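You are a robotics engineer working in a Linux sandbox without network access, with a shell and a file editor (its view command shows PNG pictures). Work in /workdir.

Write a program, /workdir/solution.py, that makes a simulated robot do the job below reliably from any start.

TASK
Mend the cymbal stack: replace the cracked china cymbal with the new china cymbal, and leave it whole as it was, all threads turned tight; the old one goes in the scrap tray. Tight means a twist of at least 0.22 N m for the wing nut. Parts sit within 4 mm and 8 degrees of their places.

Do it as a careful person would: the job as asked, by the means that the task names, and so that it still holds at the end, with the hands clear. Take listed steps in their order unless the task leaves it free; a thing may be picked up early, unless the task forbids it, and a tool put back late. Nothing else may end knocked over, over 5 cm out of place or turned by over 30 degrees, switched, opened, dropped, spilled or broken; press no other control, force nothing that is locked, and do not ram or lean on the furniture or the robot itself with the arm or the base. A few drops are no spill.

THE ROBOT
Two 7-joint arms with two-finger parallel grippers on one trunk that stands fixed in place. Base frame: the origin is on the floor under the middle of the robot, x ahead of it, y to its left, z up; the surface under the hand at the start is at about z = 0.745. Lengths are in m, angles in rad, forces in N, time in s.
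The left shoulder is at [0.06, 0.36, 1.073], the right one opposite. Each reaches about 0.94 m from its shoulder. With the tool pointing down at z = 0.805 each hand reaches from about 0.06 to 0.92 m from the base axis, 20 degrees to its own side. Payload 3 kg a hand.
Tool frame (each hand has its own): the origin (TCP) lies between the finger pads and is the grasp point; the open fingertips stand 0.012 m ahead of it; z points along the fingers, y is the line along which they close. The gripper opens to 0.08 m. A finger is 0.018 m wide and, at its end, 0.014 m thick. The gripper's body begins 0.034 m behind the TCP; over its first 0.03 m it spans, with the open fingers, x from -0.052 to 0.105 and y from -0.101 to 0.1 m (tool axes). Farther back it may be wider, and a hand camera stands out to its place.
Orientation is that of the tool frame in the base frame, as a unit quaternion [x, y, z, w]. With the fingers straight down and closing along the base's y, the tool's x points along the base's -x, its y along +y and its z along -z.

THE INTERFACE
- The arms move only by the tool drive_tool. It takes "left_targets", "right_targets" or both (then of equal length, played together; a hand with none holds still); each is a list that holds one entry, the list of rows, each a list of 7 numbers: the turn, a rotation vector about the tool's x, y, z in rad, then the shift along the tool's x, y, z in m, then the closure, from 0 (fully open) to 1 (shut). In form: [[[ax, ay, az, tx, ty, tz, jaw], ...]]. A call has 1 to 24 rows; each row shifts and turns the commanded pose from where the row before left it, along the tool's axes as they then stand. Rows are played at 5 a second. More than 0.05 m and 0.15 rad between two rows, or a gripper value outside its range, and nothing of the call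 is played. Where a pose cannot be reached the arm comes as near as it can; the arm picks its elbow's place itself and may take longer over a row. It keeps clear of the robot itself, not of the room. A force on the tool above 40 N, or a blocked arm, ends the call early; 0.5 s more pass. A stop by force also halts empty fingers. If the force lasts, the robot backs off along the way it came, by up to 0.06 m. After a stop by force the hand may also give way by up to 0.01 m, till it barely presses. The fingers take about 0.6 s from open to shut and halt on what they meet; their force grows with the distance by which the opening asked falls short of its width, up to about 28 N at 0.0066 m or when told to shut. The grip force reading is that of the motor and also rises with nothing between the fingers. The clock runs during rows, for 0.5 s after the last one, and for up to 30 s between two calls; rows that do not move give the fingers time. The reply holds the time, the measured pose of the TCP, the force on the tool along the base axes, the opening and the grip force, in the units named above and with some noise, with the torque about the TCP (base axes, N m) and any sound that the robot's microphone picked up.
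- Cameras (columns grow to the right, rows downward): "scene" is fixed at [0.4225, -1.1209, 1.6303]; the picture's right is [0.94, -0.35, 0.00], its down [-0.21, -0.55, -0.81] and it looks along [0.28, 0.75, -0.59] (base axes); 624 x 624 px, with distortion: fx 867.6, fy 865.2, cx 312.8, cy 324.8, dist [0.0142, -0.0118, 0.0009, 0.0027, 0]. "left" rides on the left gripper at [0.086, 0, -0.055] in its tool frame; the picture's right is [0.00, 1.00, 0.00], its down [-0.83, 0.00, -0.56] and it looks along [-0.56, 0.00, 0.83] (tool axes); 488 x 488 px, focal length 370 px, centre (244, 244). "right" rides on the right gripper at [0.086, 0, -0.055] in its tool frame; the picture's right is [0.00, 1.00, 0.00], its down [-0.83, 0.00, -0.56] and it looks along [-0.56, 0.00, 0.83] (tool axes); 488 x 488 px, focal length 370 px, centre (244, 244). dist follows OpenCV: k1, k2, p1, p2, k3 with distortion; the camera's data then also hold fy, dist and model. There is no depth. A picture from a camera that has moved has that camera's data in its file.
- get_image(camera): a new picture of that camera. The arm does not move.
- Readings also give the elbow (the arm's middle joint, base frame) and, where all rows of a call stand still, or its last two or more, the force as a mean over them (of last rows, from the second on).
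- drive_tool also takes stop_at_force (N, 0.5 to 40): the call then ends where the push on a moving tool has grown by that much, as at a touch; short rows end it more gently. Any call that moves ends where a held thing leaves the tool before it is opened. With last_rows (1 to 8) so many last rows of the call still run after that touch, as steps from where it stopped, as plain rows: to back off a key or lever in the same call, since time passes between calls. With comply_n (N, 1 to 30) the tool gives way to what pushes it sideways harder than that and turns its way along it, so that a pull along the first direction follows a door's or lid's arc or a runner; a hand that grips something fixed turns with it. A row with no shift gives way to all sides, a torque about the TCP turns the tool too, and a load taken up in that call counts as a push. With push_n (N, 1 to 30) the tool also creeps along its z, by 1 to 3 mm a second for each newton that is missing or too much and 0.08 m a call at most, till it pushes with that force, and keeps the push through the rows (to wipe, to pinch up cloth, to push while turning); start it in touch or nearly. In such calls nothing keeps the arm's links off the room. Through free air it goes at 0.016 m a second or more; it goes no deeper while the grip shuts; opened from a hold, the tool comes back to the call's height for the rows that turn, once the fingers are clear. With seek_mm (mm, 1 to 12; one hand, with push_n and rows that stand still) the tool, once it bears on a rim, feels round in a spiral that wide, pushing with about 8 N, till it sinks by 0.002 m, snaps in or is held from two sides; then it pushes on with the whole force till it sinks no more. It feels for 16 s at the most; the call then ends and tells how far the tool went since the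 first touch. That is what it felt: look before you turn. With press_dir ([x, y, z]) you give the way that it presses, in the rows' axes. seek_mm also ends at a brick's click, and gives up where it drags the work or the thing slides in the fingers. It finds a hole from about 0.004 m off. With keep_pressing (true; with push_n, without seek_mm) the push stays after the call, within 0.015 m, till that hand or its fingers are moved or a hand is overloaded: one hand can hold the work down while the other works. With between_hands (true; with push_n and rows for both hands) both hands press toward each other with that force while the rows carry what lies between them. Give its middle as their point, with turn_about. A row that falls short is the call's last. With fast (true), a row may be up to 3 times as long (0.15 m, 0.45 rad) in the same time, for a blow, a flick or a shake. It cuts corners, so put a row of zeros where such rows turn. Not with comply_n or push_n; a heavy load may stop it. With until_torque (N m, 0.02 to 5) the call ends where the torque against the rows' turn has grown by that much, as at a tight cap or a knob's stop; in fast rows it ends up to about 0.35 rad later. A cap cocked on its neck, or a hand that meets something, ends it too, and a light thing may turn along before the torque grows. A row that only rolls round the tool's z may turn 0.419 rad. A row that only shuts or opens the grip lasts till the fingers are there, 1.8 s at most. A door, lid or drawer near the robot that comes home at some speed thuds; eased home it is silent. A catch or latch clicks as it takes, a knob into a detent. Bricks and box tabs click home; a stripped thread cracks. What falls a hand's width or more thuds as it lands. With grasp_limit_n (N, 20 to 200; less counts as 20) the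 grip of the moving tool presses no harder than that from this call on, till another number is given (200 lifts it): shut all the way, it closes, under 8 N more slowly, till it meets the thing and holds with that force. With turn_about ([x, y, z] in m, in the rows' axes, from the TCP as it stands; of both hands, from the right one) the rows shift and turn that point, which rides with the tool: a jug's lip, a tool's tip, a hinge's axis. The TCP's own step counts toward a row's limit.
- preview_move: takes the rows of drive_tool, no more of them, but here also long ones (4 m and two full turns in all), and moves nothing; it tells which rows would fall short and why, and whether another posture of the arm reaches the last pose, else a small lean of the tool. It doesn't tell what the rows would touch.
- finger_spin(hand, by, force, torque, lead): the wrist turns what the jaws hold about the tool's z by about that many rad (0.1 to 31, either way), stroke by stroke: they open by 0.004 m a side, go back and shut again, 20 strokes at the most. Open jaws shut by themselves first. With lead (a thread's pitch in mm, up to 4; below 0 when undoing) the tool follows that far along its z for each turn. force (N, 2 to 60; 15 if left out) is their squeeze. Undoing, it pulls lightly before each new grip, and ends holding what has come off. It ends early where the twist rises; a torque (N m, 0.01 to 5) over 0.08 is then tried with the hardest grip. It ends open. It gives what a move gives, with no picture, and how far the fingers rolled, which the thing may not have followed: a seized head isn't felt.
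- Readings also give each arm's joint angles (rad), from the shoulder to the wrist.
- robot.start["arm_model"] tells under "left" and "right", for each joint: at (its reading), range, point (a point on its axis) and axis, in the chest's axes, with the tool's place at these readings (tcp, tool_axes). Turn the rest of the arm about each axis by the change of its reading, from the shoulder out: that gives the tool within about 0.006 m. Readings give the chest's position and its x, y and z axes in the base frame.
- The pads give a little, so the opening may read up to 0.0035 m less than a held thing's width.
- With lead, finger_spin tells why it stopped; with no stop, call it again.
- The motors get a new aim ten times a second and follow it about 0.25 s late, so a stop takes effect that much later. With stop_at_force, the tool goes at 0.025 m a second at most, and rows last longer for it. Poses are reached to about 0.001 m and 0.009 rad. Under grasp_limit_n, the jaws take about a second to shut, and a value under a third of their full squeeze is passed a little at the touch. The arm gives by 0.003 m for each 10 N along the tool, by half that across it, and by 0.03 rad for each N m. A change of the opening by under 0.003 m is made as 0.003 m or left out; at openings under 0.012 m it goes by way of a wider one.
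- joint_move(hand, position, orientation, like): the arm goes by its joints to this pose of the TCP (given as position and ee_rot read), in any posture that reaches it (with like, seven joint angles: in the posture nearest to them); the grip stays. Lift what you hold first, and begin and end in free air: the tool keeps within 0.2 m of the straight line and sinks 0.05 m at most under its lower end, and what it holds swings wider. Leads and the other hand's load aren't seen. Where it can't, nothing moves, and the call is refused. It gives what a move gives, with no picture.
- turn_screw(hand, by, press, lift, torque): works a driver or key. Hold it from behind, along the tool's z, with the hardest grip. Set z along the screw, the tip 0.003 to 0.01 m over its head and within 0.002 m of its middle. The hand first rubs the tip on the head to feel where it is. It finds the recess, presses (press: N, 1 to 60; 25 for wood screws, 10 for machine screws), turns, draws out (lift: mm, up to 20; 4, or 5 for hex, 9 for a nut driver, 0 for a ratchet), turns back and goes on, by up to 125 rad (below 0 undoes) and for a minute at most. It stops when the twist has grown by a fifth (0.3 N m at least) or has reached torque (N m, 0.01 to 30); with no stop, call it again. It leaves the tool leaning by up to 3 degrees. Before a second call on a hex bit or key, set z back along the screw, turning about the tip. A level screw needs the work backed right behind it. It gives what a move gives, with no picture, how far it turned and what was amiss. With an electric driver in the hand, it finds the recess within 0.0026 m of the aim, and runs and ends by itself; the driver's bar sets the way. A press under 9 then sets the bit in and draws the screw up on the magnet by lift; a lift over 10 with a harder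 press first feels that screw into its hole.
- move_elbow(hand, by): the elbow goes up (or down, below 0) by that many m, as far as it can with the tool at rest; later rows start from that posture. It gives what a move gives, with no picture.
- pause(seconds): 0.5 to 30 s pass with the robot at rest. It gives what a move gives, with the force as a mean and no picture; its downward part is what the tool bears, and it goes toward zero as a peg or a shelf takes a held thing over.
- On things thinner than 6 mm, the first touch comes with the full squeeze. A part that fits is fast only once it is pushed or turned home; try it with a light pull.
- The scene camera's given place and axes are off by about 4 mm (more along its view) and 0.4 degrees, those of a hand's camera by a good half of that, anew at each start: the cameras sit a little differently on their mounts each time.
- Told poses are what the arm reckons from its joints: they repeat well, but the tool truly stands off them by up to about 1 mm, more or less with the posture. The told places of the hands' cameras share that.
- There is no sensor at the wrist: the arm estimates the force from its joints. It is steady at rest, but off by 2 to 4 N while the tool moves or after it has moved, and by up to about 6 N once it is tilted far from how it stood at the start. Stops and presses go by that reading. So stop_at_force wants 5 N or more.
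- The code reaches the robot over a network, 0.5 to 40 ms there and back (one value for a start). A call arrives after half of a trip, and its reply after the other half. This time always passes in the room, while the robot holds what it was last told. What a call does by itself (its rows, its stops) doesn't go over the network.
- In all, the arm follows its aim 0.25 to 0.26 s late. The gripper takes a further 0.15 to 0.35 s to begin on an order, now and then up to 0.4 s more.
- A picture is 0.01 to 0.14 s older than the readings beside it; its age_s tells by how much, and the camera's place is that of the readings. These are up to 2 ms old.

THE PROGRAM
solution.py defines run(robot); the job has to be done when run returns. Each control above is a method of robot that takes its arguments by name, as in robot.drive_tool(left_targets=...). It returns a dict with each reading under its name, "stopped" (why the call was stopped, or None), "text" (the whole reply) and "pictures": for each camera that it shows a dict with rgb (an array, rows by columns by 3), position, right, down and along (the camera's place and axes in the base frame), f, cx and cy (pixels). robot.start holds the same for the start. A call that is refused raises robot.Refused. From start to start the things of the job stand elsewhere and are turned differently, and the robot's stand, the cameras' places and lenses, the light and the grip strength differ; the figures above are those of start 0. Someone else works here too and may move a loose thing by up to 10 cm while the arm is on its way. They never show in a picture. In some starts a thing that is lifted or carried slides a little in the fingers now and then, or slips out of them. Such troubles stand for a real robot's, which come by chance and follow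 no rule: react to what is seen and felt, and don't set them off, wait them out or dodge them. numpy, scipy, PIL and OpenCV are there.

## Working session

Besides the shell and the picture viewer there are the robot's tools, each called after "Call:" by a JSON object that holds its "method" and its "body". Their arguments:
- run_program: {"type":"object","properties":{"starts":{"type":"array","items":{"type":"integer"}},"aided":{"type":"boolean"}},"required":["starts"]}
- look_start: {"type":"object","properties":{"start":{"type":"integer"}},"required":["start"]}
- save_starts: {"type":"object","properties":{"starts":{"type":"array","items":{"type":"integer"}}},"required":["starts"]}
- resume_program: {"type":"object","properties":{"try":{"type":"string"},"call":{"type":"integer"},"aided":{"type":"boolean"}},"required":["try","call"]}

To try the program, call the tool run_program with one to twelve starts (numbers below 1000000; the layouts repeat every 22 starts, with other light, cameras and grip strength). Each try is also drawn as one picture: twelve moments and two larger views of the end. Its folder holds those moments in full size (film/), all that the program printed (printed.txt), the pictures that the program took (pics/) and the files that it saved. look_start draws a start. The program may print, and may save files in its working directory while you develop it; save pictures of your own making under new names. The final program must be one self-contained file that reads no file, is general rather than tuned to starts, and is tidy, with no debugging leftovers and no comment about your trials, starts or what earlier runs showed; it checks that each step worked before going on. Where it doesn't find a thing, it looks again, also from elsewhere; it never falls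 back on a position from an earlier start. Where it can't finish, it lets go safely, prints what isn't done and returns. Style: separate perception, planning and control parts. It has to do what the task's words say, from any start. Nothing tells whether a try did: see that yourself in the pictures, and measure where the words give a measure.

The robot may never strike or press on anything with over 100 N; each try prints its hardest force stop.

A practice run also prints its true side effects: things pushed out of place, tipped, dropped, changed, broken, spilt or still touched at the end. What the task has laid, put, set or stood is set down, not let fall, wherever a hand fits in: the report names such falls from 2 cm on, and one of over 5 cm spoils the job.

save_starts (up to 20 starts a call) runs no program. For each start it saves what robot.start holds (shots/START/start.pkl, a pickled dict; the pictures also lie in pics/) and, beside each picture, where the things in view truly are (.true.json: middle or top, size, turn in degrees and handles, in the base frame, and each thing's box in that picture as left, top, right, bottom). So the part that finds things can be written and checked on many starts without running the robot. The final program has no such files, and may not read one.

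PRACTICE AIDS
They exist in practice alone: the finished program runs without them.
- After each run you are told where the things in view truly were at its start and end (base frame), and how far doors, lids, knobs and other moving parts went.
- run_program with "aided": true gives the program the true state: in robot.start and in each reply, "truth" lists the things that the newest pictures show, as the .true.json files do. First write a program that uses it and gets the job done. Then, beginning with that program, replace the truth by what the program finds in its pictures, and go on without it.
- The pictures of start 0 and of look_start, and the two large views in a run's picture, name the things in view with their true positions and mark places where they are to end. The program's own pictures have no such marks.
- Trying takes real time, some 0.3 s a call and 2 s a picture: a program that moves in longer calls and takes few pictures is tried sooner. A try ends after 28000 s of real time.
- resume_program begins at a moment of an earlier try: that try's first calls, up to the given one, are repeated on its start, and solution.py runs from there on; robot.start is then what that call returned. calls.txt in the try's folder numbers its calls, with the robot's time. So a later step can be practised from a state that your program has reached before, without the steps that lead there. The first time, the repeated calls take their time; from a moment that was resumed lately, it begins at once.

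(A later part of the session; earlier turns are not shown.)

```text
r move [-0.6 -0.4 -0.3] 52.8 (55) [0.6199 0.0047 0.9497] F [-0.6, -1.2, -0.2] M [0.34, -0.17, -0.07] w 0.0801 0.1 
   TRUTH [('new c', 0.624, 0.006, 0.76, 0, -91.0), ('wing ', 0.785, 0.145, 0.865, 0, -90.0)]
r move [ 0.6  0.6 -0.7] 55.0 (57) [ 0.6206 -0.1994  0.9493] F [1.3, -1.8, 1.0] M [0.28, 0.15, 0.14] w 0.0801 0.1 
r move [-1.3 -0.7 -0.6] 57.5 (59) [0.6187 0.0043 0.8494] F [2.3, -0.4, 0.7] M [0.26, 0.3, 0.02] w 0.0801 0.0 
   TRUTH [('new c', 0.624, 0.006, 0.76, 0, -91.0), ('wing ', 0.785, 0.145, 0.865, 0, -90.0), ('scrap', 0.865, -0.327, 0.766, 0, -90.0)]
59.538124799728394 1798566965.3176832

start 6: the program ran to its end; ended at 57 s after 45 calls; force stops 0; side effects: none; picture: runs/014_start6/film.png
truly, at the start (base frame, m): cymbal felt middle [0.785, 0.095, 0.845], turned -90.0 degrees; new china cymbal middle [0.81, -0.15, 0.796], turned -90.0 degrees; small bell cymbal middle [0.785, 0.095, 0.823], turned -90.0 degrees; wing nut middle [0.785, 0.095, 0.865], turned -90.0 degrees; cracked china cymbal middle [0.785, 0.095, 0.801], turned -90.0 degrees; scrap top [0.865, -0.377, 0.758], turned -90.0 degrees; cymbal kit board middle [0.85, -0.15, 0.783], turned -90.0 degrees; table cymbal stand middle [0.785, 0.095, 0.81], turned -90.0 degrees; scrap tray middle [0.865, -0.377, 0.766], turned -90.0 degrees
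truly, at the end (base frame, m): cymbal felt middle [0.785, 0.095, 0.845], turned -90.0 degrees; new china cymbal middle [0.625, -0.043, 0.76], turned -90.0 degrees; small bell cymbal middle [0.785, 0.095, 0.823], turned -90.0 degrees; wing nut middle [0.785, 0.095, 0.865], turned -90.0 degrees; cracked china cymbal middle [0.785, 0.095, 0.801], turned -90.0 degrees; scrap top [0.865, -0.377, 0.758], turned -90.0 degrees; table cymbal stand middle [0.785, 0.095, 0.81], turned -90.0 degrees; cymbal kit board middle [0.85, -0.15, 0.783], turned -90.0 degrees; yellow band t-shirt middle [0.962, 0.358, 0.78], its own corners (two of the hem, then the upper outer ends) [[1.004, 0.384, 0.746], [0.964, 0.347, 0.746], [0.849, 0.385, 0.746], [0.932, 0.394, 0.746]], the middle of its top edge [0.93, 0.379, 0.803], 16% lying open; scrap tray middle [0.865, -0.377, 0.766], turned -90.0 degrees
0, -90.0)]
[0.058, 0.812, 0.197, 1.632, -0.579, 0.127, -2.709]
r move [0.4 0.1 0.1] 35.5 (33) [ 0.8065 -0.151   0.8401] F [-1.1, -1.9, -1.7] M [0.15, -0.16, 0.03] w 0.08 0.1 
r move [-0.7 -0.8  0. ] 37.4 (34) [ 0.8054 -0.1519  0.8135] F [0.0, -1.6, -1.3] M [0.23, -0.19, 0.04] w 0.08 0.0 
r grip 39.2 (38) [ 0.8053 -0.152   0.8132] F [-0.5, -1.4, -1.4] M [0.2, -0.14, 0.02] w 0.0496 39.2 
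   TRUTH [('new c', 0.81, -0.151, 0.796, 0, -90.0), ('wing ', 0.785, 0.095, 0.865, 0, -90.0), ('scrap', 0.865, -0.377, 0.766, 0, -90.0)]
r move [0.3 0.2 0.3] 41.0 (41) [ 0.8064 -0.1509  0.8603] F [-0.5, 0.1, -4.7] M [0.03, -0.2, -0.11] w 0.0496 38.4 
   TRUTH [('new c', 0.811, -0.149, 0.843, 0, -90.0), ('wing ', 0.785, 0.095, 0.865, 0, -90.0), ('scrap', 0.865, -0.377, 0.766, 0, -90.0)]
r move [ 0.5  0.7 -0.2] 43.4 (44) [ 0.6205 -0.0443  0.8598] F [-1.9, 1.6, -3.7] M [-0.18, -0.24, -0.1] w 0.0496 38.9 
   TRUTH [('new c', 0.625, -0.043, 0.843, 0, -90.0), ('wing ', 0.785, 0.095, 0.865, 0, -90.0), ('scrap', 0.865, -0.377, 0.766, 0, -90.0)]
[0.899, 0.571, -0.478, 2.168, -0.611, -0.159, -2.218]
r move [-0.6 -0.4  0.2] 45.4 (47) [ 0.6194 -0.2004  0.8002] F [-1.4, -0.4, -4.1] M [0.14, -0.24, 0.04] w 0.0496 38.7 
   TRUTH [('new c', 0.624, -0.199, 0.783, 0, -90.0), ('wing ', 0.785, 0.095, 0.865, 0, -90.0), ('scrap', 0.865, -0.377, 0.766, 0, -90.0)]
r move [-0.5 -0.1 -0.1] 47.4 (49) [ 0.6195 -0.0451  0.7999] F [-1.7, -1.2, -3.2] M [0.0, -0.24, 0.08] w 0.0496 39.3 
   TRUTH [('new c', 0.624, -0.044, 0.783, 0, -90.0), ('wing ', 0.785, 0.095, 0.865, 0, -90.0), ('scrap', 0.865, -0.377, 0.766, 0, -90.0)]
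r move [ 1.   0.3 12.2] 49.6 (53) [ 0.621  -0.0447  0.7772] F [1.3, -0.5, -1.2] M [-0.17, -0.08, 0.0] w 0.0496 38.8 ['stopped in row 8 (right hand): the force on the tool changed by as muc']
r grip 50.8 (54) [ 0.621  -0.0447  0.7772] F [1.1, -0.2, -0.9] M [-0.15, -0.05, 0.02] w 0.08 0.1 
r move [ 0.1 -0.4  0.4] 52.7 (55) [ 0.6211 -0.0451  0.9504] F [-1.9, -1.5, -2.1] M [0.23, -0.34, 0.02] w 0.08 0.1 
   TRUTH [('new c', 0.625, -0.043, 0.76, 0, -90.0), ('wing ', 0.785, 0.095, 0.865, 0, -90.0)]
r move [-0.6  0.4  0. ] 54.7 (57) [ 0.6194 -0.1996  0.95  ] F [-1.1, -2.2, -2.5] M [0.21, -0.23, 0.1] w 0.08 0.0 
r move [ 0.   0.1 -0.1] 56.8 (58) [ 0.62   -0.0449  0.8499] F [-2.0, -3.3, 0.4] M [0.27, -0.13, 0.26] w 0.08 0.0 
   TRUTH [('new c', 0.625, -0.043, 0.76, 0, -90.0), ('wing ', 0.785, 0.095, 0.865, 0, -90.0), ('scrap', 0.865, -0.377, 0.766, 0, -90.0)]
59.428385972976685 1798566924.6583903

start 7: the program ran to its end; ended at 60 s after 45 calls; force stops 0; side effects: none; picture: runs/014_start7/film.png
truly, at the start (base frame, m): cymbal felt middle [0.835, 0.195, 0.845], turned -90.0 degrees; new china cymbal middle [0.86, -0.05, 0.796], turned -90.0 degrees; small bell cymbal middle [0.835, 0.195, 0.823], turned -90.0 degrees; wing nut middle [0.835, 0.195, 0.865], turned -90.0 degrees; cracked china cymbal middle [0.835, 0.195, 0.801], turned -90.0 degrees; scrap top [0.915, -0.277, 0.758], turned -90.0 degrees; table cymbal stand middle [0.835, 0.195, 0.81], turned -90.0 degrees; cymbal kit board middle [0.9, -0.05, 0.783], turned -90.0 degrees
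truly, at the end (base frame, m): cymbal felt middle [0.835, 0.195, 0.845], turned -90.0 degrees; new china cymbal middle [0.673, 0.057, 0.76], turned -91.0 degrees; small bell cymbal middle [0.835, 0.195, 0.823], turned -90.0 degrees; wing nut middle [0.835, 0.195, 0.865], turned -90.0 degrees; cracked china cymbal middle [0.835, 0.195, 0.801], turned -90.0 degrees; scrap top [0.915, -0.277, 0.758], turned -90.0 degrees; table cymbal stand middle [0.835, 0.195, 0.81], turned -90.0 degrees; cymbal kit board middle [0.9, -0.05, 0.783], turned -90.0 degrees; scrap tray middle [0.915, -0.277, 0.766], turned -90.0 degrees
', 0.915, -0.277, 0.766, 0, -90.0)]
[0.19, 1.07, 0.248, 1.162, -0.445, 0.347, -2.889]
r move [ 0.2 -0.3  0.8] 36.5 (35) [ 0.8565 -0.0517  0.8408] F [-0.1, 1.0, 1.8] M [-0.12, 0.01, 0.05] w 0.0801 0.1 
r move [-0.3  0.6 -0.4] 38.4 (37) [ 0.856  -0.0508  0.8131] F [-0.1, 1.9, 2.2] M [-0.24, 0.02, 0.06] w 0.0801 0.1 
r grip 40.0 (40) [ 0.8558 -0.0513  0.813 ] F [-0.9, 1.6, 2.0] M [-0.32, 0.2, 0.05] w 0.0494 28.9 
   TRUTH [('new c', 0.859, -0.049, 0.796, 1, -90.0), ('wing ', 0.835, 0.195, 0.865, 0, -90.0), ('scrap', 0.915, -0.277, 0.766, 0, -90.0)]
r move [ 0.2 -0.1  0.2] 41.7 (43) [ 0.8565 -0.0515  0.8602] F [-0.4, 0.3, -1.5] M [-0.29, 0.08, -0.01] w 0.0494 29.2 
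   TRUTH [('new c', 0.86, -0.049, 0.843, 1, -90.0), ('wing ', 0.835, 0.195, 0.865, 0, -90.0), ('scrap', 0.915, -0.277, 0.766, 0, -90.0)]
r move [0.4 0.3 0.5] 44.0 (46) [0.6704 0.0553 0.8605] F [-0.6, 0.5, -0.4] M [-0.17, 0.0, -0.04] w 0.0494 28.7 
   TRUTH [('new c', 0.674, 0.057, 0.844, 1, -91.0), ('wing ', 0.835, 0.195, 0.865, 0, -90.0), ('scrap', 0.915, -0.277, 0.766, 0, -90.0)]
[0.681, 0.717, -0.15, 1.798, -0.6, 0.058, -2.318]
r move [ 0.1  0.6 -0.7] 46.5 (50) [ 0.6701 -0.1994  0.7993] F [0.6, 1.8, -1.3] M [-0.32, 0.13, -0.04] w 0.0494 29.3 
   TRUTH [('new c', 0.673, -0.197, 0.783, 1, -91.0), ('wing ', 0.835, 0.195, 0.865, 0, -90.0), ('scrap', 0.915, -0.277, 0.766, 0, -90.0)]
r move [-0.4  0.5  0.4] 49.0 (53) [0.6696 0.0555 0.8004] F [-1.5, 0.4, -0.5] M [-0.31, -0.06, 0.19] w 0.0494 29.2 
   TRUTH [('new c', 0.673, 0.058, 0.783, 1, -91.0), ('wing ', 0.835, 0.195, 0.865, 0, -90.0), ('scrap', 0.915, -0.277, 0.766, 0, -90.0)]
r move [ 0.   0.1 12.3] 51.2 (56) [0.67   0.0551 0.7773] F [0.1, 2.6, -0.2] M [-0.36, 0.21, 0.0] w 0.0494 28.7 ['stopped in row 8 (right hand): the force on the tool changed by as muc']
r grip 52.3 (57) [0.67   0.0551 0.7775] F [0.2, 2.2, 0.8] M [-0.28, 0.13, -0.05] w 0.0801 0.1 
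r move [ 0.  -0.4 -0.2] 54.2 (58) [0.67   0.0547 0.9498] F [-1.7, -0.9, 2.2] M [-0.19, -0.18, 0.03] w 0.0801 0.1 
   TRUTH [('new c', 0.673, 0.057, 0.76, 0, -91.0), ('wing ', 0.835, 0.195, 0.865, 0, -90.0)]
r move [-0.6 -0.5  1.1] 56.8 (61) [ 0.6694 -0.2005  0.9511] F [-0.5, 0.5, 0.6] M [-0.28, 0.06, 0.18] w 0.0801 0.1 
r move [ 0.5 -0.1 -1.7] 59.6 (62) [0.6705 0.0549 0.8483] F [-1.9, -0.6, 0.9] M [-0.06, -0.12, 0.04] w 0.0801 0.0 
   TRUTH [('new c', 0.673, 0.057, 0.76, 0, -91.0), ('wing ', 0.835, 0.195, 0.865, 0, -90.0), ('scrap', 0.915, -0.277, 0.766, 0, -90.0)]
63.58772873878479 1798566943.47642

start 8: the program ran to its end; ended at 57 s after 45 calls; force stops 0; side effects: none; picture: runs/014_start8/film.png
truly, at the start (base frame, m): cymbal felt middle [0.785, 0.095, 0.845], turned -90.0 degrees; new china cymbal middle [0.81, -0.15, 0.796], turned -90.0 degrees; small bell cymbal middle [0.785, 0.095, 0.823], turned -90.0 degrees; wing nut middle [0.785, 0.095, 0.865], turned -90.0 degrees; cracked china cymbal middle [0.785, 0.095, 0.801], turned -90.0 degrees; scrap top [0.865, -0.377, 0.758], turned -90.0 degrees; table cymbal stand middle [0.785, 0.095, 0.81], turned -90.0 degrees; scrap tray middle [0.865, -0.377, 0.766], turned -90.0 degrees
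truly, at the end (base frame, m): cymbal felt middle [0.785, 0.095, 0.845], turned -90.0 degrees; new china cymbal middle [0.624, -0.043, 0.76], turned -90.0 degrees; small bell cymbal middle [0.785, 0.095, 0.823], turned -90.0 degrees; wing nut middle [0.785, 0.095, 0.865], turned -90.0 degrees; cracked china cymbal middle [0.785, 0.095, 0.801], turned -90.0 degrees; scrap top [0.865, -0.377, 0.758], turned -90.0 degrees; table cymbal stand middle [0.785, 0.095, 0.81], turned -90.0 degrees; cymbal kit board middle [0.85, -0.15, 0.783], turned -90.0 degrees; yellow band t-shirt middle [0.962, 0.358, 0.78], its own corners (two of the hem, then the upper outer ends) [[1.004, 0.384, 0.746], [0.964, 0.347, 0.746], [0.849, 0.385, 0.746], [0.932, 0.394, 0.746]], the middle of its top edge [0.93, 0.379, 0.803], 16% lying open; scrap tray middle [0.865, -0.377, 0.766], turned -90.0 degrees
6, 0, -90.0)]
[0.084, 0.806, 0.169, 1.637, -0.513, 0.126, -2.752]
r move [-0.3  0.7  0.2] 35.8 (36) [ 0.8058 -0.1504  0.8402] F [0.0, -0.2, -1.5] M [0.13, -0.03, 0.04] w 0.08 0.1 
r move [-0.1  0.3  0.1] 37.7 (37) [ 0.806  -0.1508  0.8136] F [-0.5, -1.4, -0.7] M [0.19, -0.07, 0.17] w 0.08 0.0 
r grip 39.4 (40) [ 0.806  -0.151   0.8135] F [-0.4, -1.4, -0.8] M [0.2, -0.04, 0.16] w 0.0496 23.9 
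   TRUTH [('new c', 0.81, -0.15, 0.796, 0, -90.0), ('wing ', 0.785, 0.095, 0.865, 0, -90.0), ('scrap', 0.865, -0.377, 0.766, 0, -90.0)]
r move [ 0.3 -0.1 -0.8] 41.1 (43) [ 0.8064 -0.1512  0.8592] F [0.2, 0.9, -3.5] M [-0.01, -0.07, -0.02] w 0.0499 24.0 
   TRUTH [('new c', 0.81, -0.15, 0.842, 1, -90.0), ('wing ', 0.785, 0.095, 0.865, 0, -90.0), ('scrap', 0.865, -0.377, 0.766, 0, -90.0)]
r move [-0.3  0.1  0.1] 43.5 (46) [ 0.6197 -0.0449  0.8601] F [0.2, 0.3, -1.7] M [0.17, -0.05, 0.07] w 0.0496 24.4 
   TRUTH [('new c', 0.623, -0.044, 0.843, 0, -90.0), ('wing ', 0.785, 0.095, 0.865, 0, -90.0), ('scrap', 0.865, -0.377, 0.766, 0, -90.0)]
[0.92, 0.574, -0.503, 2.171, -0.623, -0.169, -2.197]
r move [-0.1 -0.7  0.8] 45.4 (49) [ 0.6199 -0.2007  0.8008] F [0.2, 2.5, -2.3] M [-0.12, 0.09, 0.09] w 0.0496 23.8 
   TRUTH [('new c', 0.624, -0.199, 0.783, 0, -90.0), ('wing ', 0.785, 0.095, 0.865, 0, -90.0), ('scrap', 0.865, -0.377, 0.766, 0, -90.0)]
r move [ 0.3  0.4 -0.2] 47.4 (51) [ 0.6203 -0.0446  0.7998] F [0.2, -0.4, -1.6] M [0.03, -0.05, 0.14] w 0.0496 24.1 
   TRUTH [('new c', 0.624, -0.043, 0.782, 0, -90.0), ('wing ', 0.785, 0.095, 0.865, 0, -90.0), ('scrap', 0.865, -0.377, 0.766, 0, -90.0)]
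r move [ 0.6  0.4 12.7] 49.4 (54) [ 0.6206 -0.0446  0.7777] F [0.2, 0.9, 1.9] M [-0.18, 0.09, 0.01] w 0.0499 24.2 ['stopped in row 8 (right hand): the force on the tool changed by as muc']
r grip 50.5 (55) [ 0.6206 -0.0445  0.7777] F [0.0, -0.2, 2.4] M [0.1, 0.09, 0.14] w 0.0797 0.0 
r move [-0.8 -1.  -0.3] 52.5 (56) [ 0.6198 -0.0455  0.9497] F [-1.6, -1.8, -0.3] M [0.24, -0.28, 0.23] w 0.0797 0.1 
   TRUTH [('new c', 0.624, -0.043, 0.76, 0, -90.0), ('wing ', 0.785, 0.095, 0.865, 0, -90.0)]
r move [ 0.2  0.  -0.8] 54.4 (58) [ 0.6202 -0.2     0.9492] F [0.1, 1.6, -1.9] M [0.0, -0.13, 0.01] w 0.0797 0.2 
r move [0.5 0.6 0.2] 56.5 (60) [ 0.6205 -0.0444  0.8502] F [-2.1, 0.7, -0.9] M [-0.01, -0.28, -0.05] w 0.0797 0.1 
   TRUTH [('new c', 0.624, -0.043, 0.76, 0, -90.0), ('wing ', 0.785, 0.095, 0.865, 0, -90.0), ('scrap', 0.865, -0.377, 0.766, 0, -90.0)]
60.64731216430664 1798566968.9108167

start 9: the program ran to its end; ended at 57 s after 45 calls; force stops 0; side effects: none; picture: runs/014_start9/film.png
truly, at the start (base frame, m): cymbal felt middle [0.785, 0.095, 0.845], turned -90.0 degrees; new china cymbal middle [0.81, -0.15, 0.796], turned -90.0 degrees; small bell cymbal middle [0.785, 0.095, 0.823], turned -90.0 degrees; wing nut middle [0.785, 0.095, 0.865], turned -90.0 degrees; cracked china cymbal middle [0.785, 0.095, 0.801], turned -90.0 degrees; scrap top [0.865, -0.377, 0.758], turned -90.0 degrees; table cymbal stand middle [0.785, 0.095, 0.81], turned -90.0 degrees; cymbal kit board middle [0.85, -0.15, 0.783], turned -90.0 degrees; scrap tray middle [0.865, -0.377, 0.766], turned -90.0 degrees
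truly, at the end (base frame, m): cymbal felt middle [0.785, 0.095, 0.845], turned -90.0 degrees; new china cymbal middle [0.623, -0.043, 0.76], turned -90.0 degrees; small bell cymbal middle [0.785, 0.095, 0.823], turned -90.0 degrees; wing nut middle [0.785, 0.095, 0.865], turned -90.0 degrees; cracked china cymbal middle [0.785, 0.095, 0.801], turned -90.0 degrees; scrap top [0.865, -0.377, 0.758], turned -90.0 degrees; table cymbal stand middle [0.785, 0.095, 0.81], turned -90.0 degrees; cymbal kit board middle [0.85, -0.15, 0.783], turned -90.0 degrees; yellow band t-shirt middle [0.962, 0.358, 0.78], its own corners (two of the hem, then the upper outer ends) [[1.004, 0.384, 0.746], [0.964, 0.347, 0.746], [0.849, 0.385, 0.746], [0.932, 0.394, 0.746]], the middle of its top edge [0.93, 0.379, 0.803], 16% lying open; scrap tray middle [0.865, -0.377, 0.766], turned -90.0 degrees
)]
[0.051, 0.812, 0.202, 1.635, -0.581, 0.127, -2.719]
r move [-0.2  1.2  0.4] 35.3 (35) [ 0.8059 -0.1499  0.8404] F [0.9, -0.9, -0.6] M [0.21, -0.01, 0.13] w 0.0799 0.0 
r move [ 0.5 -0.6 -0.5] 37.2 (36) [ 0.8066 -0.1517  0.813 ] F [-0.6, -1.3, 0.1] M [0.22, -0.22, 0.07] w 0.0799 0.1 
r grip 39.1 (40) [ 0.807  -0.1514  0.813 ] F [-0.2, -0.9, 0.3] M [0.21, -0.05, 0.04] w 0.0497 30.2 
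   TRUTH [('new c', 0.81, -0.15, 0.796, 0, -90.0), ('wing ', 0.785, 0.095, 0.865, 0, -90.0), ('scrap', 0.865, -0.377, 0.766, 0, -90.0)]
r move [-0.6 -0.1 -0.6] 40.9 (43) [ 0.8055 -0.1512  0.8594] F [0.0, -0.7, -3.7] M [0.31, -0.19, 0.12] w 0.0497 29.9 
   TRUTH [('new c', 0.808, -0.15, 0.842, 0, -90.0), ('wing ', 0.785, 0.095, 0.865, 0, -90.0), ('scrap', 0.865, -0.377, 0.766, 0, -90.0)]
r move [-0.2 -1.1  0.9] 43.2 (46) [ 0.6198 -0.0461  0.8609] F [0.6, -1.5, -2.1] M [0.35, 0.07, 0.11] w 0.0497 29.6 
   TRUTH [('new c', 0.623, -0.045, 0.844, 0, -90.0), ('wing ', 0.785, 0.095, 0.865, 0, -90.0), ('scrap', 0.865, -0.377, 0.766, 0, -90.0)]
[0.908, 0.567, -0.494, 2.169, -0.639, -0.159, -2.192]
r move [0.3 0.3 0.1] 45.2 (49) [ 0.6203 -0.1997  0.8001] F [0.2, -1.3, -3.7] M [0.35, -0.03, 0.11] w 0.0497 29.8 
   TRUTH [('new c', 0.623, -0.199, 0.783, 0, -90.0), ('wing ', 0.785, 0.095, 0.865, 0, -90.0), ('scrap', 0.865, -0.377, 0.766, 0, -90.0)]
r move [ 0.6 -0.5  0.1] 47.1 (52) [ 0.6206 -0.0455  0.8001] F [0.1, -1.6, -4.0] M [0.28, -0.15, 0.17] w 0.0497 29.7 
   TRUTH [('new c', 0.623, -0.044, 0.783, 0, -90.0), ('wing ', 0.785, 0.095, 0.865, 0, -90.0), ('scrap', 0.865, -0.377, 0.766, 0, -90.0)]
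r move [ 0.1  0.3 12.4] 49.3 (55) [ 0.6201 -0.0447  0.7774] F [-0.4, -1.2, -1.5] M [0.15, -0.18, 0.15] w 0.0497 29.6 ['stopped in row 8 (right hand): the force on the tool changed by as muc']
r grip 50.4 (56) [ 0.6201 -0.0447  0.7774] F [-0.8, -1.3, -0.9] M [0.22, -0.18, 0.13] w 0.0797 0.0 
r move [ 0.8  0.  -0.1] 52.3 (57) [ 0.6209 -0.0447  0.9499] F [-0.2, -0.4, 0.0] M [0.11, -0.15, -0.06] w 0.0797 0.0 
   TRUTH [('new c', 0.623, -0.043, 0.76, 0, -90.0), ('wing ', 0.785, 0.095, 0.865, 0, -90.0)]
r move [-0.9 -0.3 -0.3] 54.4 (59) [ 0.6191 -0.2003  0.9497] F [0.4, -1.2, -0.7] M [0.37, 0.14, 0.0] w 0.0797 0.1 
r move [ 0.6  0.1 -0.1] 56.6 (60) [ 0.6206 -0.0449  0.8499] F [0.8, -1.1, -0.8] M [0.18, -0.07, -0.02] w 0.0797 0.1 
   TRUTH [('new c', 0.623, -0.043, 0.76, 0, -90.0), ('wing ', 0.785, 0.095, 0.865, 0, -90.0), ('scrap', 0.865, -0.377, 0.766, 0, -90.0)]
61.36579704284668 1798566946.7964509

start 10: the program ran to its end; ended at 57 s after 45 calls; force stops 0; side effects: none; picture: runs/014_start10/film.png
truly, at the start (base frame, m): cymbal felt middle [0.785, 0.145, 0.845], turned -90.0 degrees; new china cymbal middle [0.81, -0.1, 0.796], turned -90.0 degrees; small bell cymbal middle [0.785, 0.145, 0.823], turned -90.0 degrees; wing nut middle [0.785, 0.145, 0.865], turned -90.0 degrees; cracked china cymbal middle [0.785, 0.145, 0.801], turned -90.0 degrees; scrap top [0.865, -0.327, 0.758], turned -90.0 degrees; table cymbal stand middle [0.785, 0.145, 0.81], turned -90.0 degrees
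truly, at the end (base frame, m): cymbal felt middle [0.785, 0.145, 0.845], turned -90.0 degrees; new china cymbal middle [0.625, 0.006, 0.76], turned -90.0 degrees; small bell cymbal middle [0.785, 0.145, 0.823], turned -90.0 degrees; wing nut middle [0.785, 0.145, 0.865], turned -90.0 degrees; cracked china cymbal middle [0.785, 0.145, 0.801], turned -90.0 degrees; scrap top [0.865, -0.327, 0.758], turned -90.0 degrees; table cymbal stand middle [0.785, 0.145, 0.81], turned -90.0 degrees; cymbal kit board middle [0.85, -0.1, 0.783], turned -90.0 degrees; scrap tray middle [0.865, -0.327, 0.766], turned -90.0 degrees; yellow band t-shirt middle [0.962, 0.408, 0.78], its own corners (two of the hem, then the upper outer ends) [[1.004, 0.434, 0.746], [0.964, 0.397, 0.746], [0.849, 0.435, 0.746], [0.932, 0.444, 0.746]], the middle of its top edge [0.93, 0.429, 0.803], 16% lying open
ap', 0.865, -0.327, 0.766, 0, -90.0)]
[0.106, 0.857, 0.223, 1.553, -0.579, 0.176, -2.728]
r move [ 0.7 -0.5  0.6] 35.1 (34) [ 0.8069 -0.1018  0.8406] F [-0.7, 0.1, -0.6] M [0.11, 0.05, 0.02] w 0.0799 0.1 
r move [-0.1 -0.2  0. ] 37.0 (35) [ 0.8061 -0.1015  0.8135] F [1.0, 0.4, 0.3] M [-0.08, 0.26, 0.12] w 0.0799 0.0 
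r grip 38.8 (39) [ 0.806  -0.1014  0.8132] F [0.9, 0.3, 0.2] M [-0.03, 0.27, 0.08] w 0.0494 37.9 
   TRUTH [('new c', 0.81, -0.101, 0.796, 0, -90.0), ('wing ', 0.785, 0.145, 0.865, 0, -90.0), ('scrap', 0.865, -0.327, 0.766, 0, -90.0)]
r move [-0.   0.4  0.5] 40.5 (41) [ 0.8062 -0.1009  0.8605] F [1.7, -0.1, -2.2] M [0.1, 0.28, -0.07] w 0.0494 37.5 
   TRUTH [('new c', 0.81, -0.101, 0.843, 0, -90.0), ('wing ', 0.785, 0.145, 0.865, 0, -90.0), ('scrap', 0.865, -0.327, 0.766, 0, -90.0)]
r move [-0.5 -0.3 -0.6] 42.9 (44) [0.6195 0.0047 0.8594] F [0.9, 0.6, -2.8] M [0.1, 0.04, 0.0] w 0.0494 37.7 
   TRUTH [('new c', 0.624, 0.005, 0.842, 1, -90.0), ('wing ', 0.785, 0.145, 0.865, 0, -90.0), ('scrap', 0.865, -0.327, 0.766, 0, -90.0)]
[0.892, 0.604, -0.407, 2.073, -0.644, -0.099, -2.199]
r move [ 0.9 -0.3 -1.8] 45.2 (47) [ 0.6209 -0.2003  0.7982] F [1.3, 1.7, -2.3] M [-0.04, 0.19, -0.07] w 0.0494 37.9 
   TRUTH [('new c', 0.625, -0.2, 0.781, 0, -90.0), ('wing ', 0.785, 0.145, 0.865, 0, -90.0), ('scrap', 0.865, -0.327, 0.766, 0, -90.0)]
r move [-1.6  1.   0.3] 47.3 (50) [0.6184 0.006  0.8003] F [-0.4, -0.7, -3.3] M [0.18, 0.07, 0.13] w 0.0494 38.1 
   TRUTH [('new c', 0.623, 0.007, 0.783, 1, -90.0), ('wing ', 0.785, 0.145, 0.865, 0, -90.0), ('scrap', 0.865, -0.327, 0.766, 0, -90.0)]
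r move [ 0.3  0.1 12.4] 49.4 (52) [0.6203 0.0051 0.7774] F [-0.9, 0.3, -2.0] M [0.0, 0.06, 0.11] w 0.0494 38.2 ['stopped in row 8 (right hand): the force on the tool changed by as muc']
r grip 50.5 (53) [0.6203 0.005  0.7774] F [-0.9, -0.1, -0.1] M [0.08, 0.06, 0.07] w 0.0799 0.1 
r move [ 0.5 -1.  -0.6] 52.4 (54) [0.6208 0.004  0.9494] F [-0.9, 0.7, -0.8] M [-0.04, 0.05, -0.07] w 0.0799 0.1 
   TRUTH [('new c', 0.625, 0.006, 0.76, 0, -90.0), ('wing ', 0.785, 0.145, 0.865, 0, -90.0)]
r move [ 0.5  0.7 -0.2] 54.6 (56) [ 0.6205 -0.1993  0.9498] F [-0.6, 1.0, -0.6] M [0.07, 0.0, -0.08] w 0.0799 0.1 
r move [-0.4  0.4  0.1] 56.9 (58) [0.6196 0.0054 0.8501] F [1.4, -1.1, 0.7] M [0.04, 0.24, 0.13] w 0.0799 0.0 
   TRUTH [('new c', 0.625, 0.006, 0.76, 0, -90.0), ('wing ', 0.785, 0.145, 0.865, 0, -90.0), ('scrap', 0.865, -0.327, 0.766, 0, -90.0)]
58.599056005477905 1798566966.373865

start 11: the program ran to its end; ended at 56 s after 45 calls; force stops 0; side effects: none; picture: runs/014_start11/film.png
truly, at the start (base frame, m): cymbal felt middle [0.785, 0.095, 0.845], turned -90.0 degrees; new china cymbal middle [0.81, -0.15, 0.796], turned -90.0 degrees; small bell cymbal middle [0.785, 0.095, 0.823], turned -90.0 degrees; wing nut middle [0.785, 0.095, 0.865], turned -90.0 degrees; cracked china cymbal middle [0.785, 0.095, 0.801], turned -90.0 degrees; scrap top [0.865, -0.377, 0.758], turned -90.0 degrees; table cymbal stand middle [0.785, 0.095, 0.81], turned -90.0 degrees; yellow band t-shirt middle [0.962, 0.358, 0.78], its own corners (two of the hem, then the upper outer ends) [[1.004, 0.385, 0.746], [0.964, 0.348, 0.746], [0.849, 0.385, 0.746], [0.932, 0.394, 0.746]], the middle of its top edge [0.93, 0.379, 0.803], 16% lying open
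truly, at the end (base frame, m): cymbal felt middle [0.785, 0.095, 0.845], turned -90.0 degrees; new china cymbal middle [0.623, -0.044, 0.76], turned -90.0 degrees; small bell cymbal middle [0.785, 0.095, 0.823], turned -90.0 degrees; wing nut middle [0.785, 0.095, 0.865], turned -90.0 degrees; cracked china cymbal middle [0.785, 0.095, 0.801], turned -90.0 degrees; scrap top [0.865, -0.377, 0.758], turned -90.0 degrees; table cymbal stand middle [0.785, 0.095, 0.81], turned -90.0 degrees; cymbal kit board middle [0.85, -0.15, 0.783], turned -90.0 degrees; yellow band t-shirt middle [0.962, 0.358, 0.78], its own corners (two of the hem, then the upper outer ends) [[1.004, 0.385, 0.746], [0.964, 0.348, 0.746], [0.849, 0.385, 0.746], [0.932, 0.394, 0.746]], the middle of its top edge [0.93, 0.379, 0.803], 16% lying open; scrap tray middle [0.865, -0.377, 0.766], turned -90.0 degrees
 0, -90.0)]
[0.068, 0.812, 0.185, 1.632, -0.56, 0.122, -2.728]
r move [-0.6 -0.3  0.6] 35.2 (32) [ 0.8055 -0.1514  0.8406] F [0.3, 1.2, 1.7] M [-0.07, -0.01, 0.04] w 0.08 0.0 
r move [ 0.1 -0.  -0.2] 37.1 (34) [ 0.8062 -0.1511  0.8133] F [0.2, 0.7, 0.6] M [-0.09, -0.25, -0.03] w 0.08 0.0 
r grip 39.0 (37) [ 0.806  -0.1512  0.8131] F [0.2, 0.7, 0.9] M [-0.07, -0.18, -0.04] w 0.0498 25.1 
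   TRUTH [('new c', 0.81, -0.15, 0.796, 0, -90.0), ('wing ', 0.785, 0.095, 0.865, 0, -90.0), ('scrap', 0.865, -0.377, 0.766, 0, -90.0)]
r move [ 0.3 -0.3 -0.1] 40.8 (41) [ 0.8064 -0.1514  0.8599] F [-1.5, 2.0, -2.5] M [-0.01, -0.33, -0.3] w 0.0498 24.8 
   TRUTH [('new c', 0.81, -0.15, 0.843, 0, -90.0), ('wing ', 0.785, 0.095, 0.865, 0, -90.0), ('scrap', 0.865, -0.377, 0.766, 0, -90.0)]
r move [-0.1  0.8  0.4] 43.1 (44) [ 0.6199 -0.0442  0.8604] F [0.4, 1.4, -1.1] M [-0.1, -0.04, 0.0] w 0.0498 24.8 
   TRUTH [('new c', 0.624, -0.043, 0.843, 0, -90.0), ('wing ', 0.785, 0.095, 0.865, 0, -90.0), ('scrap', 0.865, -0.377, 0.766, 0, -90.0)]
[0.92, 0.572, -0.499, 2.171, -0.616, -0.164, -2.203]
r move [ 0.8 -0.2  0. ] 45.2 (47) [ 0.6208 -0.2002  0.8   ] F [0.7, 2.9, -2.2] M [-0.36, -0.04, -0.17] w 0.0498 25.0 
   TRUTH [('new c', 0.625, -0.199, 0.783, 0, -90.0), ('wing ', 0.785, 0.095, 0.865, 0, -90.0), ('scrap', 0.865, -0.377, 0.766, 0, -90.0)]
r move [-0.8  0.7 -0.6] 47.1 (49) [ 0.6192 -0.0443  0.7994] F [0.4, 0.9, -1.0] M [0.03, -0.14, 0.02] w 0.0498 24.9 
   TRUTH [('new c', 0.623, -0.044, 0.782, 0, -90.0), ('wing ', 0.785, 0.095, 0.865, 0, -90.0), ('scrap', 0.865, -0.377, 0.766, 0, -90.0)]
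r move [ 0.2 -0.1 12.5] 49.2 (52) [ 0.6202 -0.0451  0.7775] F [-2.0, 2.2, 2.4] M [-0.53, -0.27, -0.23] w 0.0496 24.8 ['stopped in row 8 (right hand): the force on the tool changed by as muc']
r grip 50.4 (53) [ 0.6194 -0.0445  0.7776] F [-1.3, 1.6, 0.8] M [-0.09, -0.2, -0.12] w 0.0796 0.1 
r move [-0.3 -0.8  0.1] 52.3 (54) [ 0.6191 -0.0453  0.9501] F [1.0, 0.8, 1.3] M [0.08, 0.0, -0.23] w 0.0796 0.0 
   TRUTH [('new c', 0.623, -0.044, 0.76, 0, -90.0), ('wing ', 0.785, 0.095, 0.865, 0, -90.0)]
r move [ 0.5 -0.1  0.2] 54.2 (56) [ 0.6205 -0.2001  0.9502] F [-0.3, 1.8, 0.2] M [-0.2, -0.09, -0.16] w 0.0796 0.1 
r move [-0.1  0.7  0.1] 56.3 (58) [ 0.6199 -0.0443  0.8501] F [1.1, 0.6, 1.6] M [0.01, -0.02, -0.13] w 0.0796 0.0 
   TRUTH [('new c', 0.623, -0.044, 0.76, 0, -90.0), ('wing ', 0.785, 0.095, 0.865, 0, -90.0), ('scrap', 0.865, -0.377, 0.766, 0, -90.0)]
58.626142263412476 1798566927.0308166

start 12: the program ran to its end; ended at 57 s after 45 calls; force stops 0; side effects: none; picture: runs/014_start12/film.png
truly, at the start (base frame, m): cymbal felt middle [0.785, 0.095, 0.845], turned -90.0 degrees; new china cymbal middle [0.81, -0.15, 0.796], turned -90.0 degrees; small bell cymbal middle [0.785, 0.095, 0.823], turned -90.0 degrees; wing nut middle [0.785, 0.095, 0.865], turned -90.0 degrees; cracked china cymbal middle [0.785, 0.095, 0.801], turned -90.0 degrees; scrap top [0.865, -0.377, 0.758], turned -90.0 degrees; table cymbal stand middle [0.785, 0.095, 0.81], turned -90.0 degrees; cymbal kit board middle [0.85, -0.15, 0.783], turned -90.0 degrees
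truly, at the end (base frame, m): cymbal felt middle [0.785, 0.095, 0.845], turned -90.0 degrees; new china cymbal middle [0.624, -0.044, 0.76], turned -90.0 degrees; small bell cymbal middle [0.785, 0.095, 0.823], turned -90.0 degrees; wing nut middle [0.785, 0.095, 0.865], turned -90.0 degrees; cracked china cymbal middle [0.785, 0.095, 0.801], turned -90.0 degrees; scrap top [0.865, -0.377, 0.758], turned -90.0 degrees; table cymbal stand middle [0.785, 0.095, 0.81], turned -90.0 degrees; cymbal kit board middle [0.85, -0.15, 0.783], turned -90.0 degrees; yellow band t-shirt middle [0.962, 0.358, 0.78], its own corners (two of the hem, then the upper outer ends) [[1.004, 0.384, 0.746], [0.964, 0.347, 0.746], [0.849, 0.385, 0.746], [0.932, 0.394, 0.746]], the middle of its top edge [0.93, 0.379, 0.803], 16% lying open; scrap tray middle [0.865, -0.377, 0.766], turned -90.0 degrees
 ('scrap', 0.865, -0.377, 0.766, 0, -90.0)]
[0.063, 0.812, 0.188, 1.635, -0.578, 0.122, -2.71]
r move [-0.3  0.1 -0.3] 35.9 (33) [ 0.8058 -0.151   0.8397] F [-0.4, 0.2, 1.2] M [-0.1, 0.02, 0.0] w 0.08 0.0 
r move [0.1 0.1 0.3] 37.8 (35) [ 0.8062 -0.151   0.8138] F [0.4, -0.9, 1.9] M [0.08, 0.18, 0.09] w 0.08 0.1 
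r grip 39.5 (38) [ 0.8062 -0.1511  0.8138] F [0.3, -1.0, 1.9] M [0.12, 0.16, 0.1] w 0.0495 37.6 
   TRUTH [('new c', 0.81, -0.15, 0.796, 0, -90.0), ('wing ', 0.785, 0.095, 0.865, 0, -90.0), ('scrap', 0.865, -0.377, 0.766, 0, -90.0)]
r move [ 0.4 -0.3 -0.5] 41.3 (41) [ 0.8065 -0.1514  0.8595] F [1.4, 0.0, -2.0] M [-0.03, 0.14, 0.03] w 0.0495 38.3 
   TRUTH [('new c', 0.81, -0.15, 0.842, 0, -90.0), ('wing ', 0.785, 0.095, 0.865, 0, -90.0), ('scrap', 0.865, -0.377, 0.766, 0, -90.0)]
r move [0.9 1.6 1.7] 43.8 (45) [ 0.6209 -0.0434  0.8617] F [1.8, -0.8, -1.8] M [0.05, 0.16, 0.06] w 0.0495 38.0 
   TRUTH [('new c', 0.624, -0.043, 0.844, 1, -91.0), ('wing ', 0.785, 0.095, 0.865, 0, -90.0), ('scrap', 0.865, -0.377, 0.766, 0, -90.0)]
[0.888, 0.562, -0.471, 2.154, -0.677, -0.131, -2.157]
r move [ 0.2  0.4 -0.8] 46.0 (47) [ 0.6202 -0.1996  0.7992] F [2.1, -1.6, -2.7] M [0.11, 0.21, 0.19] w 0.0495 37.7 
   TRUTH [('new c', 0.624, -0.199, 0.781, 0, -90.0), ('wing ', 0.785, 0.095, 0.865, 0, -90.0), ('scrap', 0.865, -0.377, 0.766, 0, -90.0)]
r move [-0.3 -0.4 -0.7] 48.0 (50) [ 0.6197 -0.0454  0.7993] F [0.3, -2.1, -0.6] M [0.28, 0.11, 0.16] w 0.0495 37.3 
   TRUTH [('new c', 0.623, -0.045, 0.782, 0, -90.0), ('wing ', 0.785, 0.095, 0.865, 0, -90.0), ('scrap', 0.865, -0.377, 0.766, 0, -90.0)]
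r move [ 0.6 -0.4 13. ] 50.1 (54) [ 0.6206 -0.0454  0.778 ] F [0.1, -1.1, 1.5] M [0.21, 0.12, 0.08] w 0.0495 38.0 ['stopped in row 8 (right hand): the force on the tool changed by as muc']
r grip 51.3 (55) [ 0.6206 -0.0454  0.7779] F [0.2, -0.9, 1.9] M [0.1, 0.11, 0.06] w 0.08 0.1 
r move [ 0.2 -0.5  0.2] 53.2 (56) [ 0.6208 -0.0459  0.9502] F [1.0, -1.5, 0.6] M [0.15, 0.04, 0.1] w 0.08 0.0 
   TRUTH [('new c', 0.624, -0.044, 0.76, 0, -90.0), ('wing ', 0.785, 0.095, 0.865, 0, -90.0)]
r move [-0.5 -0.2  0.1] 55.2 (58) [ 0.6195 -0.2002  0.9501] F [0.0, -0.7, -0.8] M [0.11, -0.05, 0.08] w 0.08 0.1 
r move [-0.8  0.2 -1. ] 57.4 (59) [ 0.6192 -0.0448  0.849 ] F [0.9, -2.4, 0.4] M [0.3, 0.11, 0.15] w 0.08 0.1 
   TRUTH [('new c', 0.624, -0.044, 0.76, 0, -90.0), ('wing ', 0.785, 0.095, 0.865, 0, -90.0), ('scrap', 0.865, -0.377, 0.766, 0, -90.0)]
60.659741163253784 1798566927.019773

start 13: the program ran to its end; ended at 57 s after 45 calls; force stops 0; side effects: none; picture: runs/014_start13/film.png
truly, at the start (base frame, m): cymbal felt middle [0.785, 0.095, 0.845], turned -90.0 degrees; new china cymbal middle [0.81, -0.15, 0.796], turned -90.0 degrees; small bell cymbal middle [0.785, 0.095, 0.823], turned -90.0 degrees; wing nut middle [0.785, 0.095, 0.865], turned -90.0 degrees; cracked china cymbal middle [0.785, 0.095, 0.801], turned -90.0 degrees; scrap top [0.865, -0.377, 0.758], turned -90.0 degrees; scrap tray middle [0.865, -0.377, 0.766], turned -90.0 degrees; table cymbal stand middle [0.785, 0.095, 0.81], turned -90.0 degrees; cymbal kit board middle [0.85, -0.15, 0.783], turned -90.0 degrees
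truly, at the end (base frame, m): cymbal felt middle [0.785, 0.095, 0.845], turned -90.0 degrees; new china cymbal middle [0.625, -0.045, 0.76], turned -90.0 degrees; small bell cymbal middle [0.785, 0.095, 0.823], turned -90.0 degrees; wing nut middle [0.785, 0.095, 0.865], turned -90.0 degrees; cracked china cymbal middle [0.785, 0.095, 0.801], turned -90.0 degrees; scrap top [0.865, -0.377, 0.758], turned -90.0 degrees; table cymbal stand middle [0.785, 0.095, 0.81], turned -90.0 degrees; cymbal kit board middle [0.85, -0.15, 0.783], turned -90.0 degrees; yellow band t-shirt middle [0.962, 0.358, 0.78], its own corners (two of the hem, then the upper outer ends) [[1.004, 0.385, 0.746], [0.964, 0.348, 0.746], [0.849, 0.385, 0.746], [0.932, 0.394, 0.746]], the middle of its top edge [0.93, 0.379, 0.803], 16% lying open; scrap tray middle [0.865, -0.377, 0.766], turned -90.0 degrees
.056, 0.812, 0.197, 1.632, -0.588, 0.131, -2.704]
r move [-0.   0.2  0.6] 36.0 (37) [ 0.8061 -0.1509  0.8406] F [-3.5, -0.3, -1.4] M [-0.01, -0.54, 0.02] w 0.0801 0.0 
r move [ 0.3 -0.3  0.3] 38.0 (38) [ 0.8064 -0.1514  0.8138] F [-0.1, -0.6, 1.1] M [-0.02, -0.22, 0.31] w 0.0801 0.1 
r grip 39.6 (41) [ 0.8066 -0.1513  0.8137] F [-2.9, -0.6, -0.3] M [-0.03, -0.53, -0.07] w 0.0496 37.4 
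   TRUTH [('new c', 0.81, -0.151, 0.796, 0, -90.0), ('wing ', 0.785, 0.095, 0.865, 0, -90.0), ('scrap', 0.865, -0.377, 0.766, 0, -90.0)]
r move [-0.   0.4 -0.8] 41.4 (44) [ 0.8061 -0.1507  0.8592] F [-1.9, -0.5, -3.4] M [0.06, -0.23, 0.0] w 0.0496 36.0 
   TRUTH [('new c', 0.809, -0.15, 0.842, 1, -90.0), ('wing ', 0.785, 0.095, 0.865, 0, -90.0), ('scrap', 0.865, -0.377, 0.766, 0, -90.0)]
r move [0.6 0.5 0.2] 43.8 (48) [ 0.6206 -0.0445  0.8602] F [-0.8, -1.3, -2.8] M [0.16, -0.41, 0.18] w 0.0496 37.2 
   TRUTH [('new c', 0.624, -0.044, 0.843, 1, -90.0), ('wing ', 0.785, 0.095, 0.865, 0, -90.0), ('scrap', 0.865, -0.377, 0.766, 0, -90.0)]
[0.922, 0.578, -0.508, 2.166, -0.648, -0.169, -2.176]
r move [-0.7 -0.4 -0.7] 45.8 (51) [ 0.6193 -0.2004  0.7993] F [0.2, -1.2, -1.8] M [-0.13, -0.03, 0.26] w 0.0496 36.4 
   TRUTH [('new c', 0.623, -0.2, 0.782, 0, -90.0), ('wing ', 0.785, 0.095, 0.865, 0, -90.0), ('scrap', 0.865, -0.377, 0.766, 0, -90.0)]
r move [-0.2  0.6  0.1] 47.8 (53) [ 0.6198 -0.0444  0.8001] F [-2.1, -0.9, -2.7] M [-0.1, -0.46, 0.08] w 0.0496 36.6 
   TRUTH [('new c', 0.623, -0.044, 0.783, 0, -90.0), ('wing ', 0.785, 0.095, 0.865, 0, -90.0), ('scrap', 0.865, -0.377, 0.766, 0, -90.0)]
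r move [ 0.3 -0.9 12.8] 49.9 (56) [ 0.6203 -0.0459  0.7778] F [-0.7, -1.1, -0.7] M [0.15, -0.2, 0.24] w 0.0496 36.4 ['stopped in row 8 (right hand): the force on the tool changed by as muc']
r grip 51.1 (57) [ 0.6213 -0.0458  0.7777] F [-1.5, -1.4, 0.8] M [0.1, -0.37, 0.25] w 0.0796 0.0 
r move [-1.3 -1.  -0.5] 53.0 (59) [ 0.62   -0.0468  0.9495] F [-1.0, -0.7, -1.0] M [-0.14, -0.42, 0.16] w 0.0796 0.2 
   TRUTH [('new c', 0.625, -0.045, 0.76, 0, -90.0), ('wing ', 0.785, 0.095, 0.865, 0, -90.0)]
r move [0.3 0.5 0.7] 55.0 (61) [ 0.6203 -0.1995  0.9507] F [-0.3, 0.5, 1.4] M [-0.11, -0.25, 0.23] w 0.0796 0.1 
r move [ 0.2 -0.1 -1.3] 57.1 (62) [ 0.6202 -0.0451  0.8487] F [-1.7, -2.0, -0.2] M [0.13, -0.33, 0.3] w 0.0796 0.0 
   TRUTH [('new c', 0.625, -0.045, 0.76, 0, -90.0), ('wing ', 0.785, 0.095, 0.865, 0, -90.0), ('scrap', 0.865, -0.377, 0.766, 0, -90.0)]
63.02549123764038 1798566945.2573197

start 14: the program ran to its end; ended at 59 s after 45 calls; force stops 0; side effects: none; picture: runs/014_start14/film.png
truly, at the start (base frame, m): cymbal felt middle [0.785, 0.195, 0.845], turned -90.0 degrees; new china cymbal middle [0.81, -0.05, 0.796], turned -90.0 degrees; small bell cymbal middle [0.785, 0.195, 0.823], turned -90.0 degrees; wing nut middle [0.785, 0.195, 0.865], turned -90.0 degrees; cracked china cymbal middle [0.785, 0.195, 0.801], turned -90.0 degrees; scrap top [0.865, -0.277, 0.758], turned -90.0 degrees; table cymbal stand middle [0.785, 0.195, 0.81], turned -90.0 degrees; scrap tray middle [0.865, -0.277, 0.766], turned -90.0 degrees; cymbal kit board middle [0.85, -0.05, 0.783], turned -90.0 degrees
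truly, at the end (base frame, m): cymbal felt middle [0.785, 0.195, 0.845], turned -90.0 degrees; new china cymbal middle [0.624, 0.057, 0.76], turned -91.0 degrees; small bell cymbal middle [0.785, 0.195, 0.823], turned -90.0 degrees; wing nut middle [0.785, 0.195, 0.865], turned -90.0 degrees; cracked china cymbal middle [0.785, 0.195, 0.801], turned -90.0 degrees; scrap top [0.865, -0.277, 0.758], turned -90.0 degrees; table cymbal stand middle [0.785, 0.195, 0.81], turned -90.0 degrees; cymbal kit board middle [0.85, -0.05, 0.783], turned -90.0 degrees; scrap tray middle [0.865, -0.277, 0.766], turned -90.0 degrees; yellow band t-shirt middle [0.962, 0.458, 0.78], its own corners (two of the hem, then the upper outer ends) [[1.004, 0.484, 0.746], [0.965, 0.447, 0.746], [0.849, 0.485, 0.746], [0.932, 0.494, 0.746]], the middle of its top edge [0.93, 0.479, 0.803], 16% lying open
 0.865, -0.277, 0.766, 0, -90.0)]
[0.195, 0.901, 0.208, 1.47, -0.497, 0.209, -2.801]
r move [0.5 0.5 0.6] 35.6 (34) [ 0.8068 -0.051   0.8406] F [0.6, -1.9, -1.2] M [0.11, 0.27, -0.23] w 0.0799 0.0 
r move [ 0.2 -0.2 -0.6] 37.5 (36) [ 0.8065 -0.0517  0.8129] F [-0.3, -1.0, 0.2] M [0.1, 0.21, -0.27] w 0.0799 0.1 
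r grip 39.1 (39) [ 0.8064 -0.0517  0.8128] F [-0.8, -1.5, 0.0] M [0.07, 0.09, -0.28] w 0.0494 32.1 
   TRUTH [('new c', 0.809, -0.049, 0.796, 0, -90.0), ('wing ', 0.785, 0.195, 0.865, 0, -90.0), ('scrap', 0.865, -0.277, 0.766, 0, -90.0)]
r move [0.1 0.  0.2] 40.8 (42) [ 0.8064 -0.0515  0.8602] F [0.9, -1.8, -4.4] M [0.33, 0.15, -0.16] w 0.0494 31.9 
   TRUTH [('new c', 0.809, -0.049, 0.843, 0, -91.0), ('wing ', 0.785, 0.195, 0.865, 0, -90.0), ('scrap', 0.865, -0.277, 0.766, 0, -90.0)]
r move [0.  1.1 0.2] 43.1 (45) [0.62   0.0561 0.8602] F [0.9, -0.4, -2.8] M [0.14, 0.24, -0.13] w 0.0494 32.4 
   TRUTH [('new c', 0.623, 0.058, 0.844, 0, -91.0), ('wing ', 0.785, 0.195, 0.865, 0, -90.0), ('scrap', 0.865, -0.277, 0.766, 0, -90.0)]
[0.85, 0.644, -0.295, 1.962, -0.625, -0.033, -2.236]
r move [ 0.1 -0.8  0.3] 45.6 (48) [ 0.6201 -0.2008  0.8003] F [-1.0, -0.3, -3.0] M [0.13, 0.15, -0.23] w 0.0494 31.9 
   TRUTH [('new c', 0.623, -0.199, 0.784, 0, -91.0), ('wing ', 0.785, 0.195, 0.865, 0, -90.0), ('scrap', 0.865, -0.277, 0.766, 0, -90.0)]
r move [-0.1  0.8 -0.2] 48.2 (51) [0.6199 0.0558 0.7998] F [-0.1, -1.8, -3.8] M [0.42, 0.23, -0.08] w 0.0494 31.5 
   TRUTH [('new c', 0.623, 0.058, 0.783, 0, -91.0), ('wing ', 0.785, 0.195, 0.865, 0, -90.0), ('scrap', 0.865, -0.277, 0.766, 0, -90.0)]
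r move [ 0.8 -0.3 11.6] 50.3 (54) [0.6208 0.0547 0.7766] F [-0.7, -0.6, -0.4] M [0.06, 0.2, -0.29] w 0.0492 31.1 ['stopped in row 8 (right hand): the force on the tool changed by as muc']
r grip 51.4 (55) [0.6207 0.0547 0.7767] F [-0.8, -0.2, 0.0] M [0.08, 0.2, -0.3] w 0.0799 0.1 
r move [-0.8 -0.1 -0.4] 53.3 (56) [0.6199 0.0546 0.9496] F [0.7, -1.2, -0.8] M [0.26, 0.19, -0.04] w 0.0799 0.0 
   TRUTH [('new c', 0.624, 0.057, 0.76, 0, -91.0), ('wing ', 0.785, 0.195, 0.865, 0, -90.0)]
r move [ 1.1 -0.6  0.1] 55.8 (58) [ 0.6211 -0.2006  0.9501] F [-0.2, -0.9, 0.2] M [0.33, 0.2, -0.11] w 0.0799 0.1 
r move [-1.9  1.  -0.5] 58.5 (60) [0.6181 0.056  0.8495] F [-0.7, -0.9, 0.4] M [-0.08, 0.26, 0.0] w 0.0799 0.1 
   TRUTH [('new c', 0.624, 0.057, 0.76, 0, -91.0), ('wing ', 0.785, 0.195, 0.865, 0, -90.0), ('scrap', 0.865, -0.277, 0.766, 0, -90.0)]
61.22240972518921 1798566963.4217274
```

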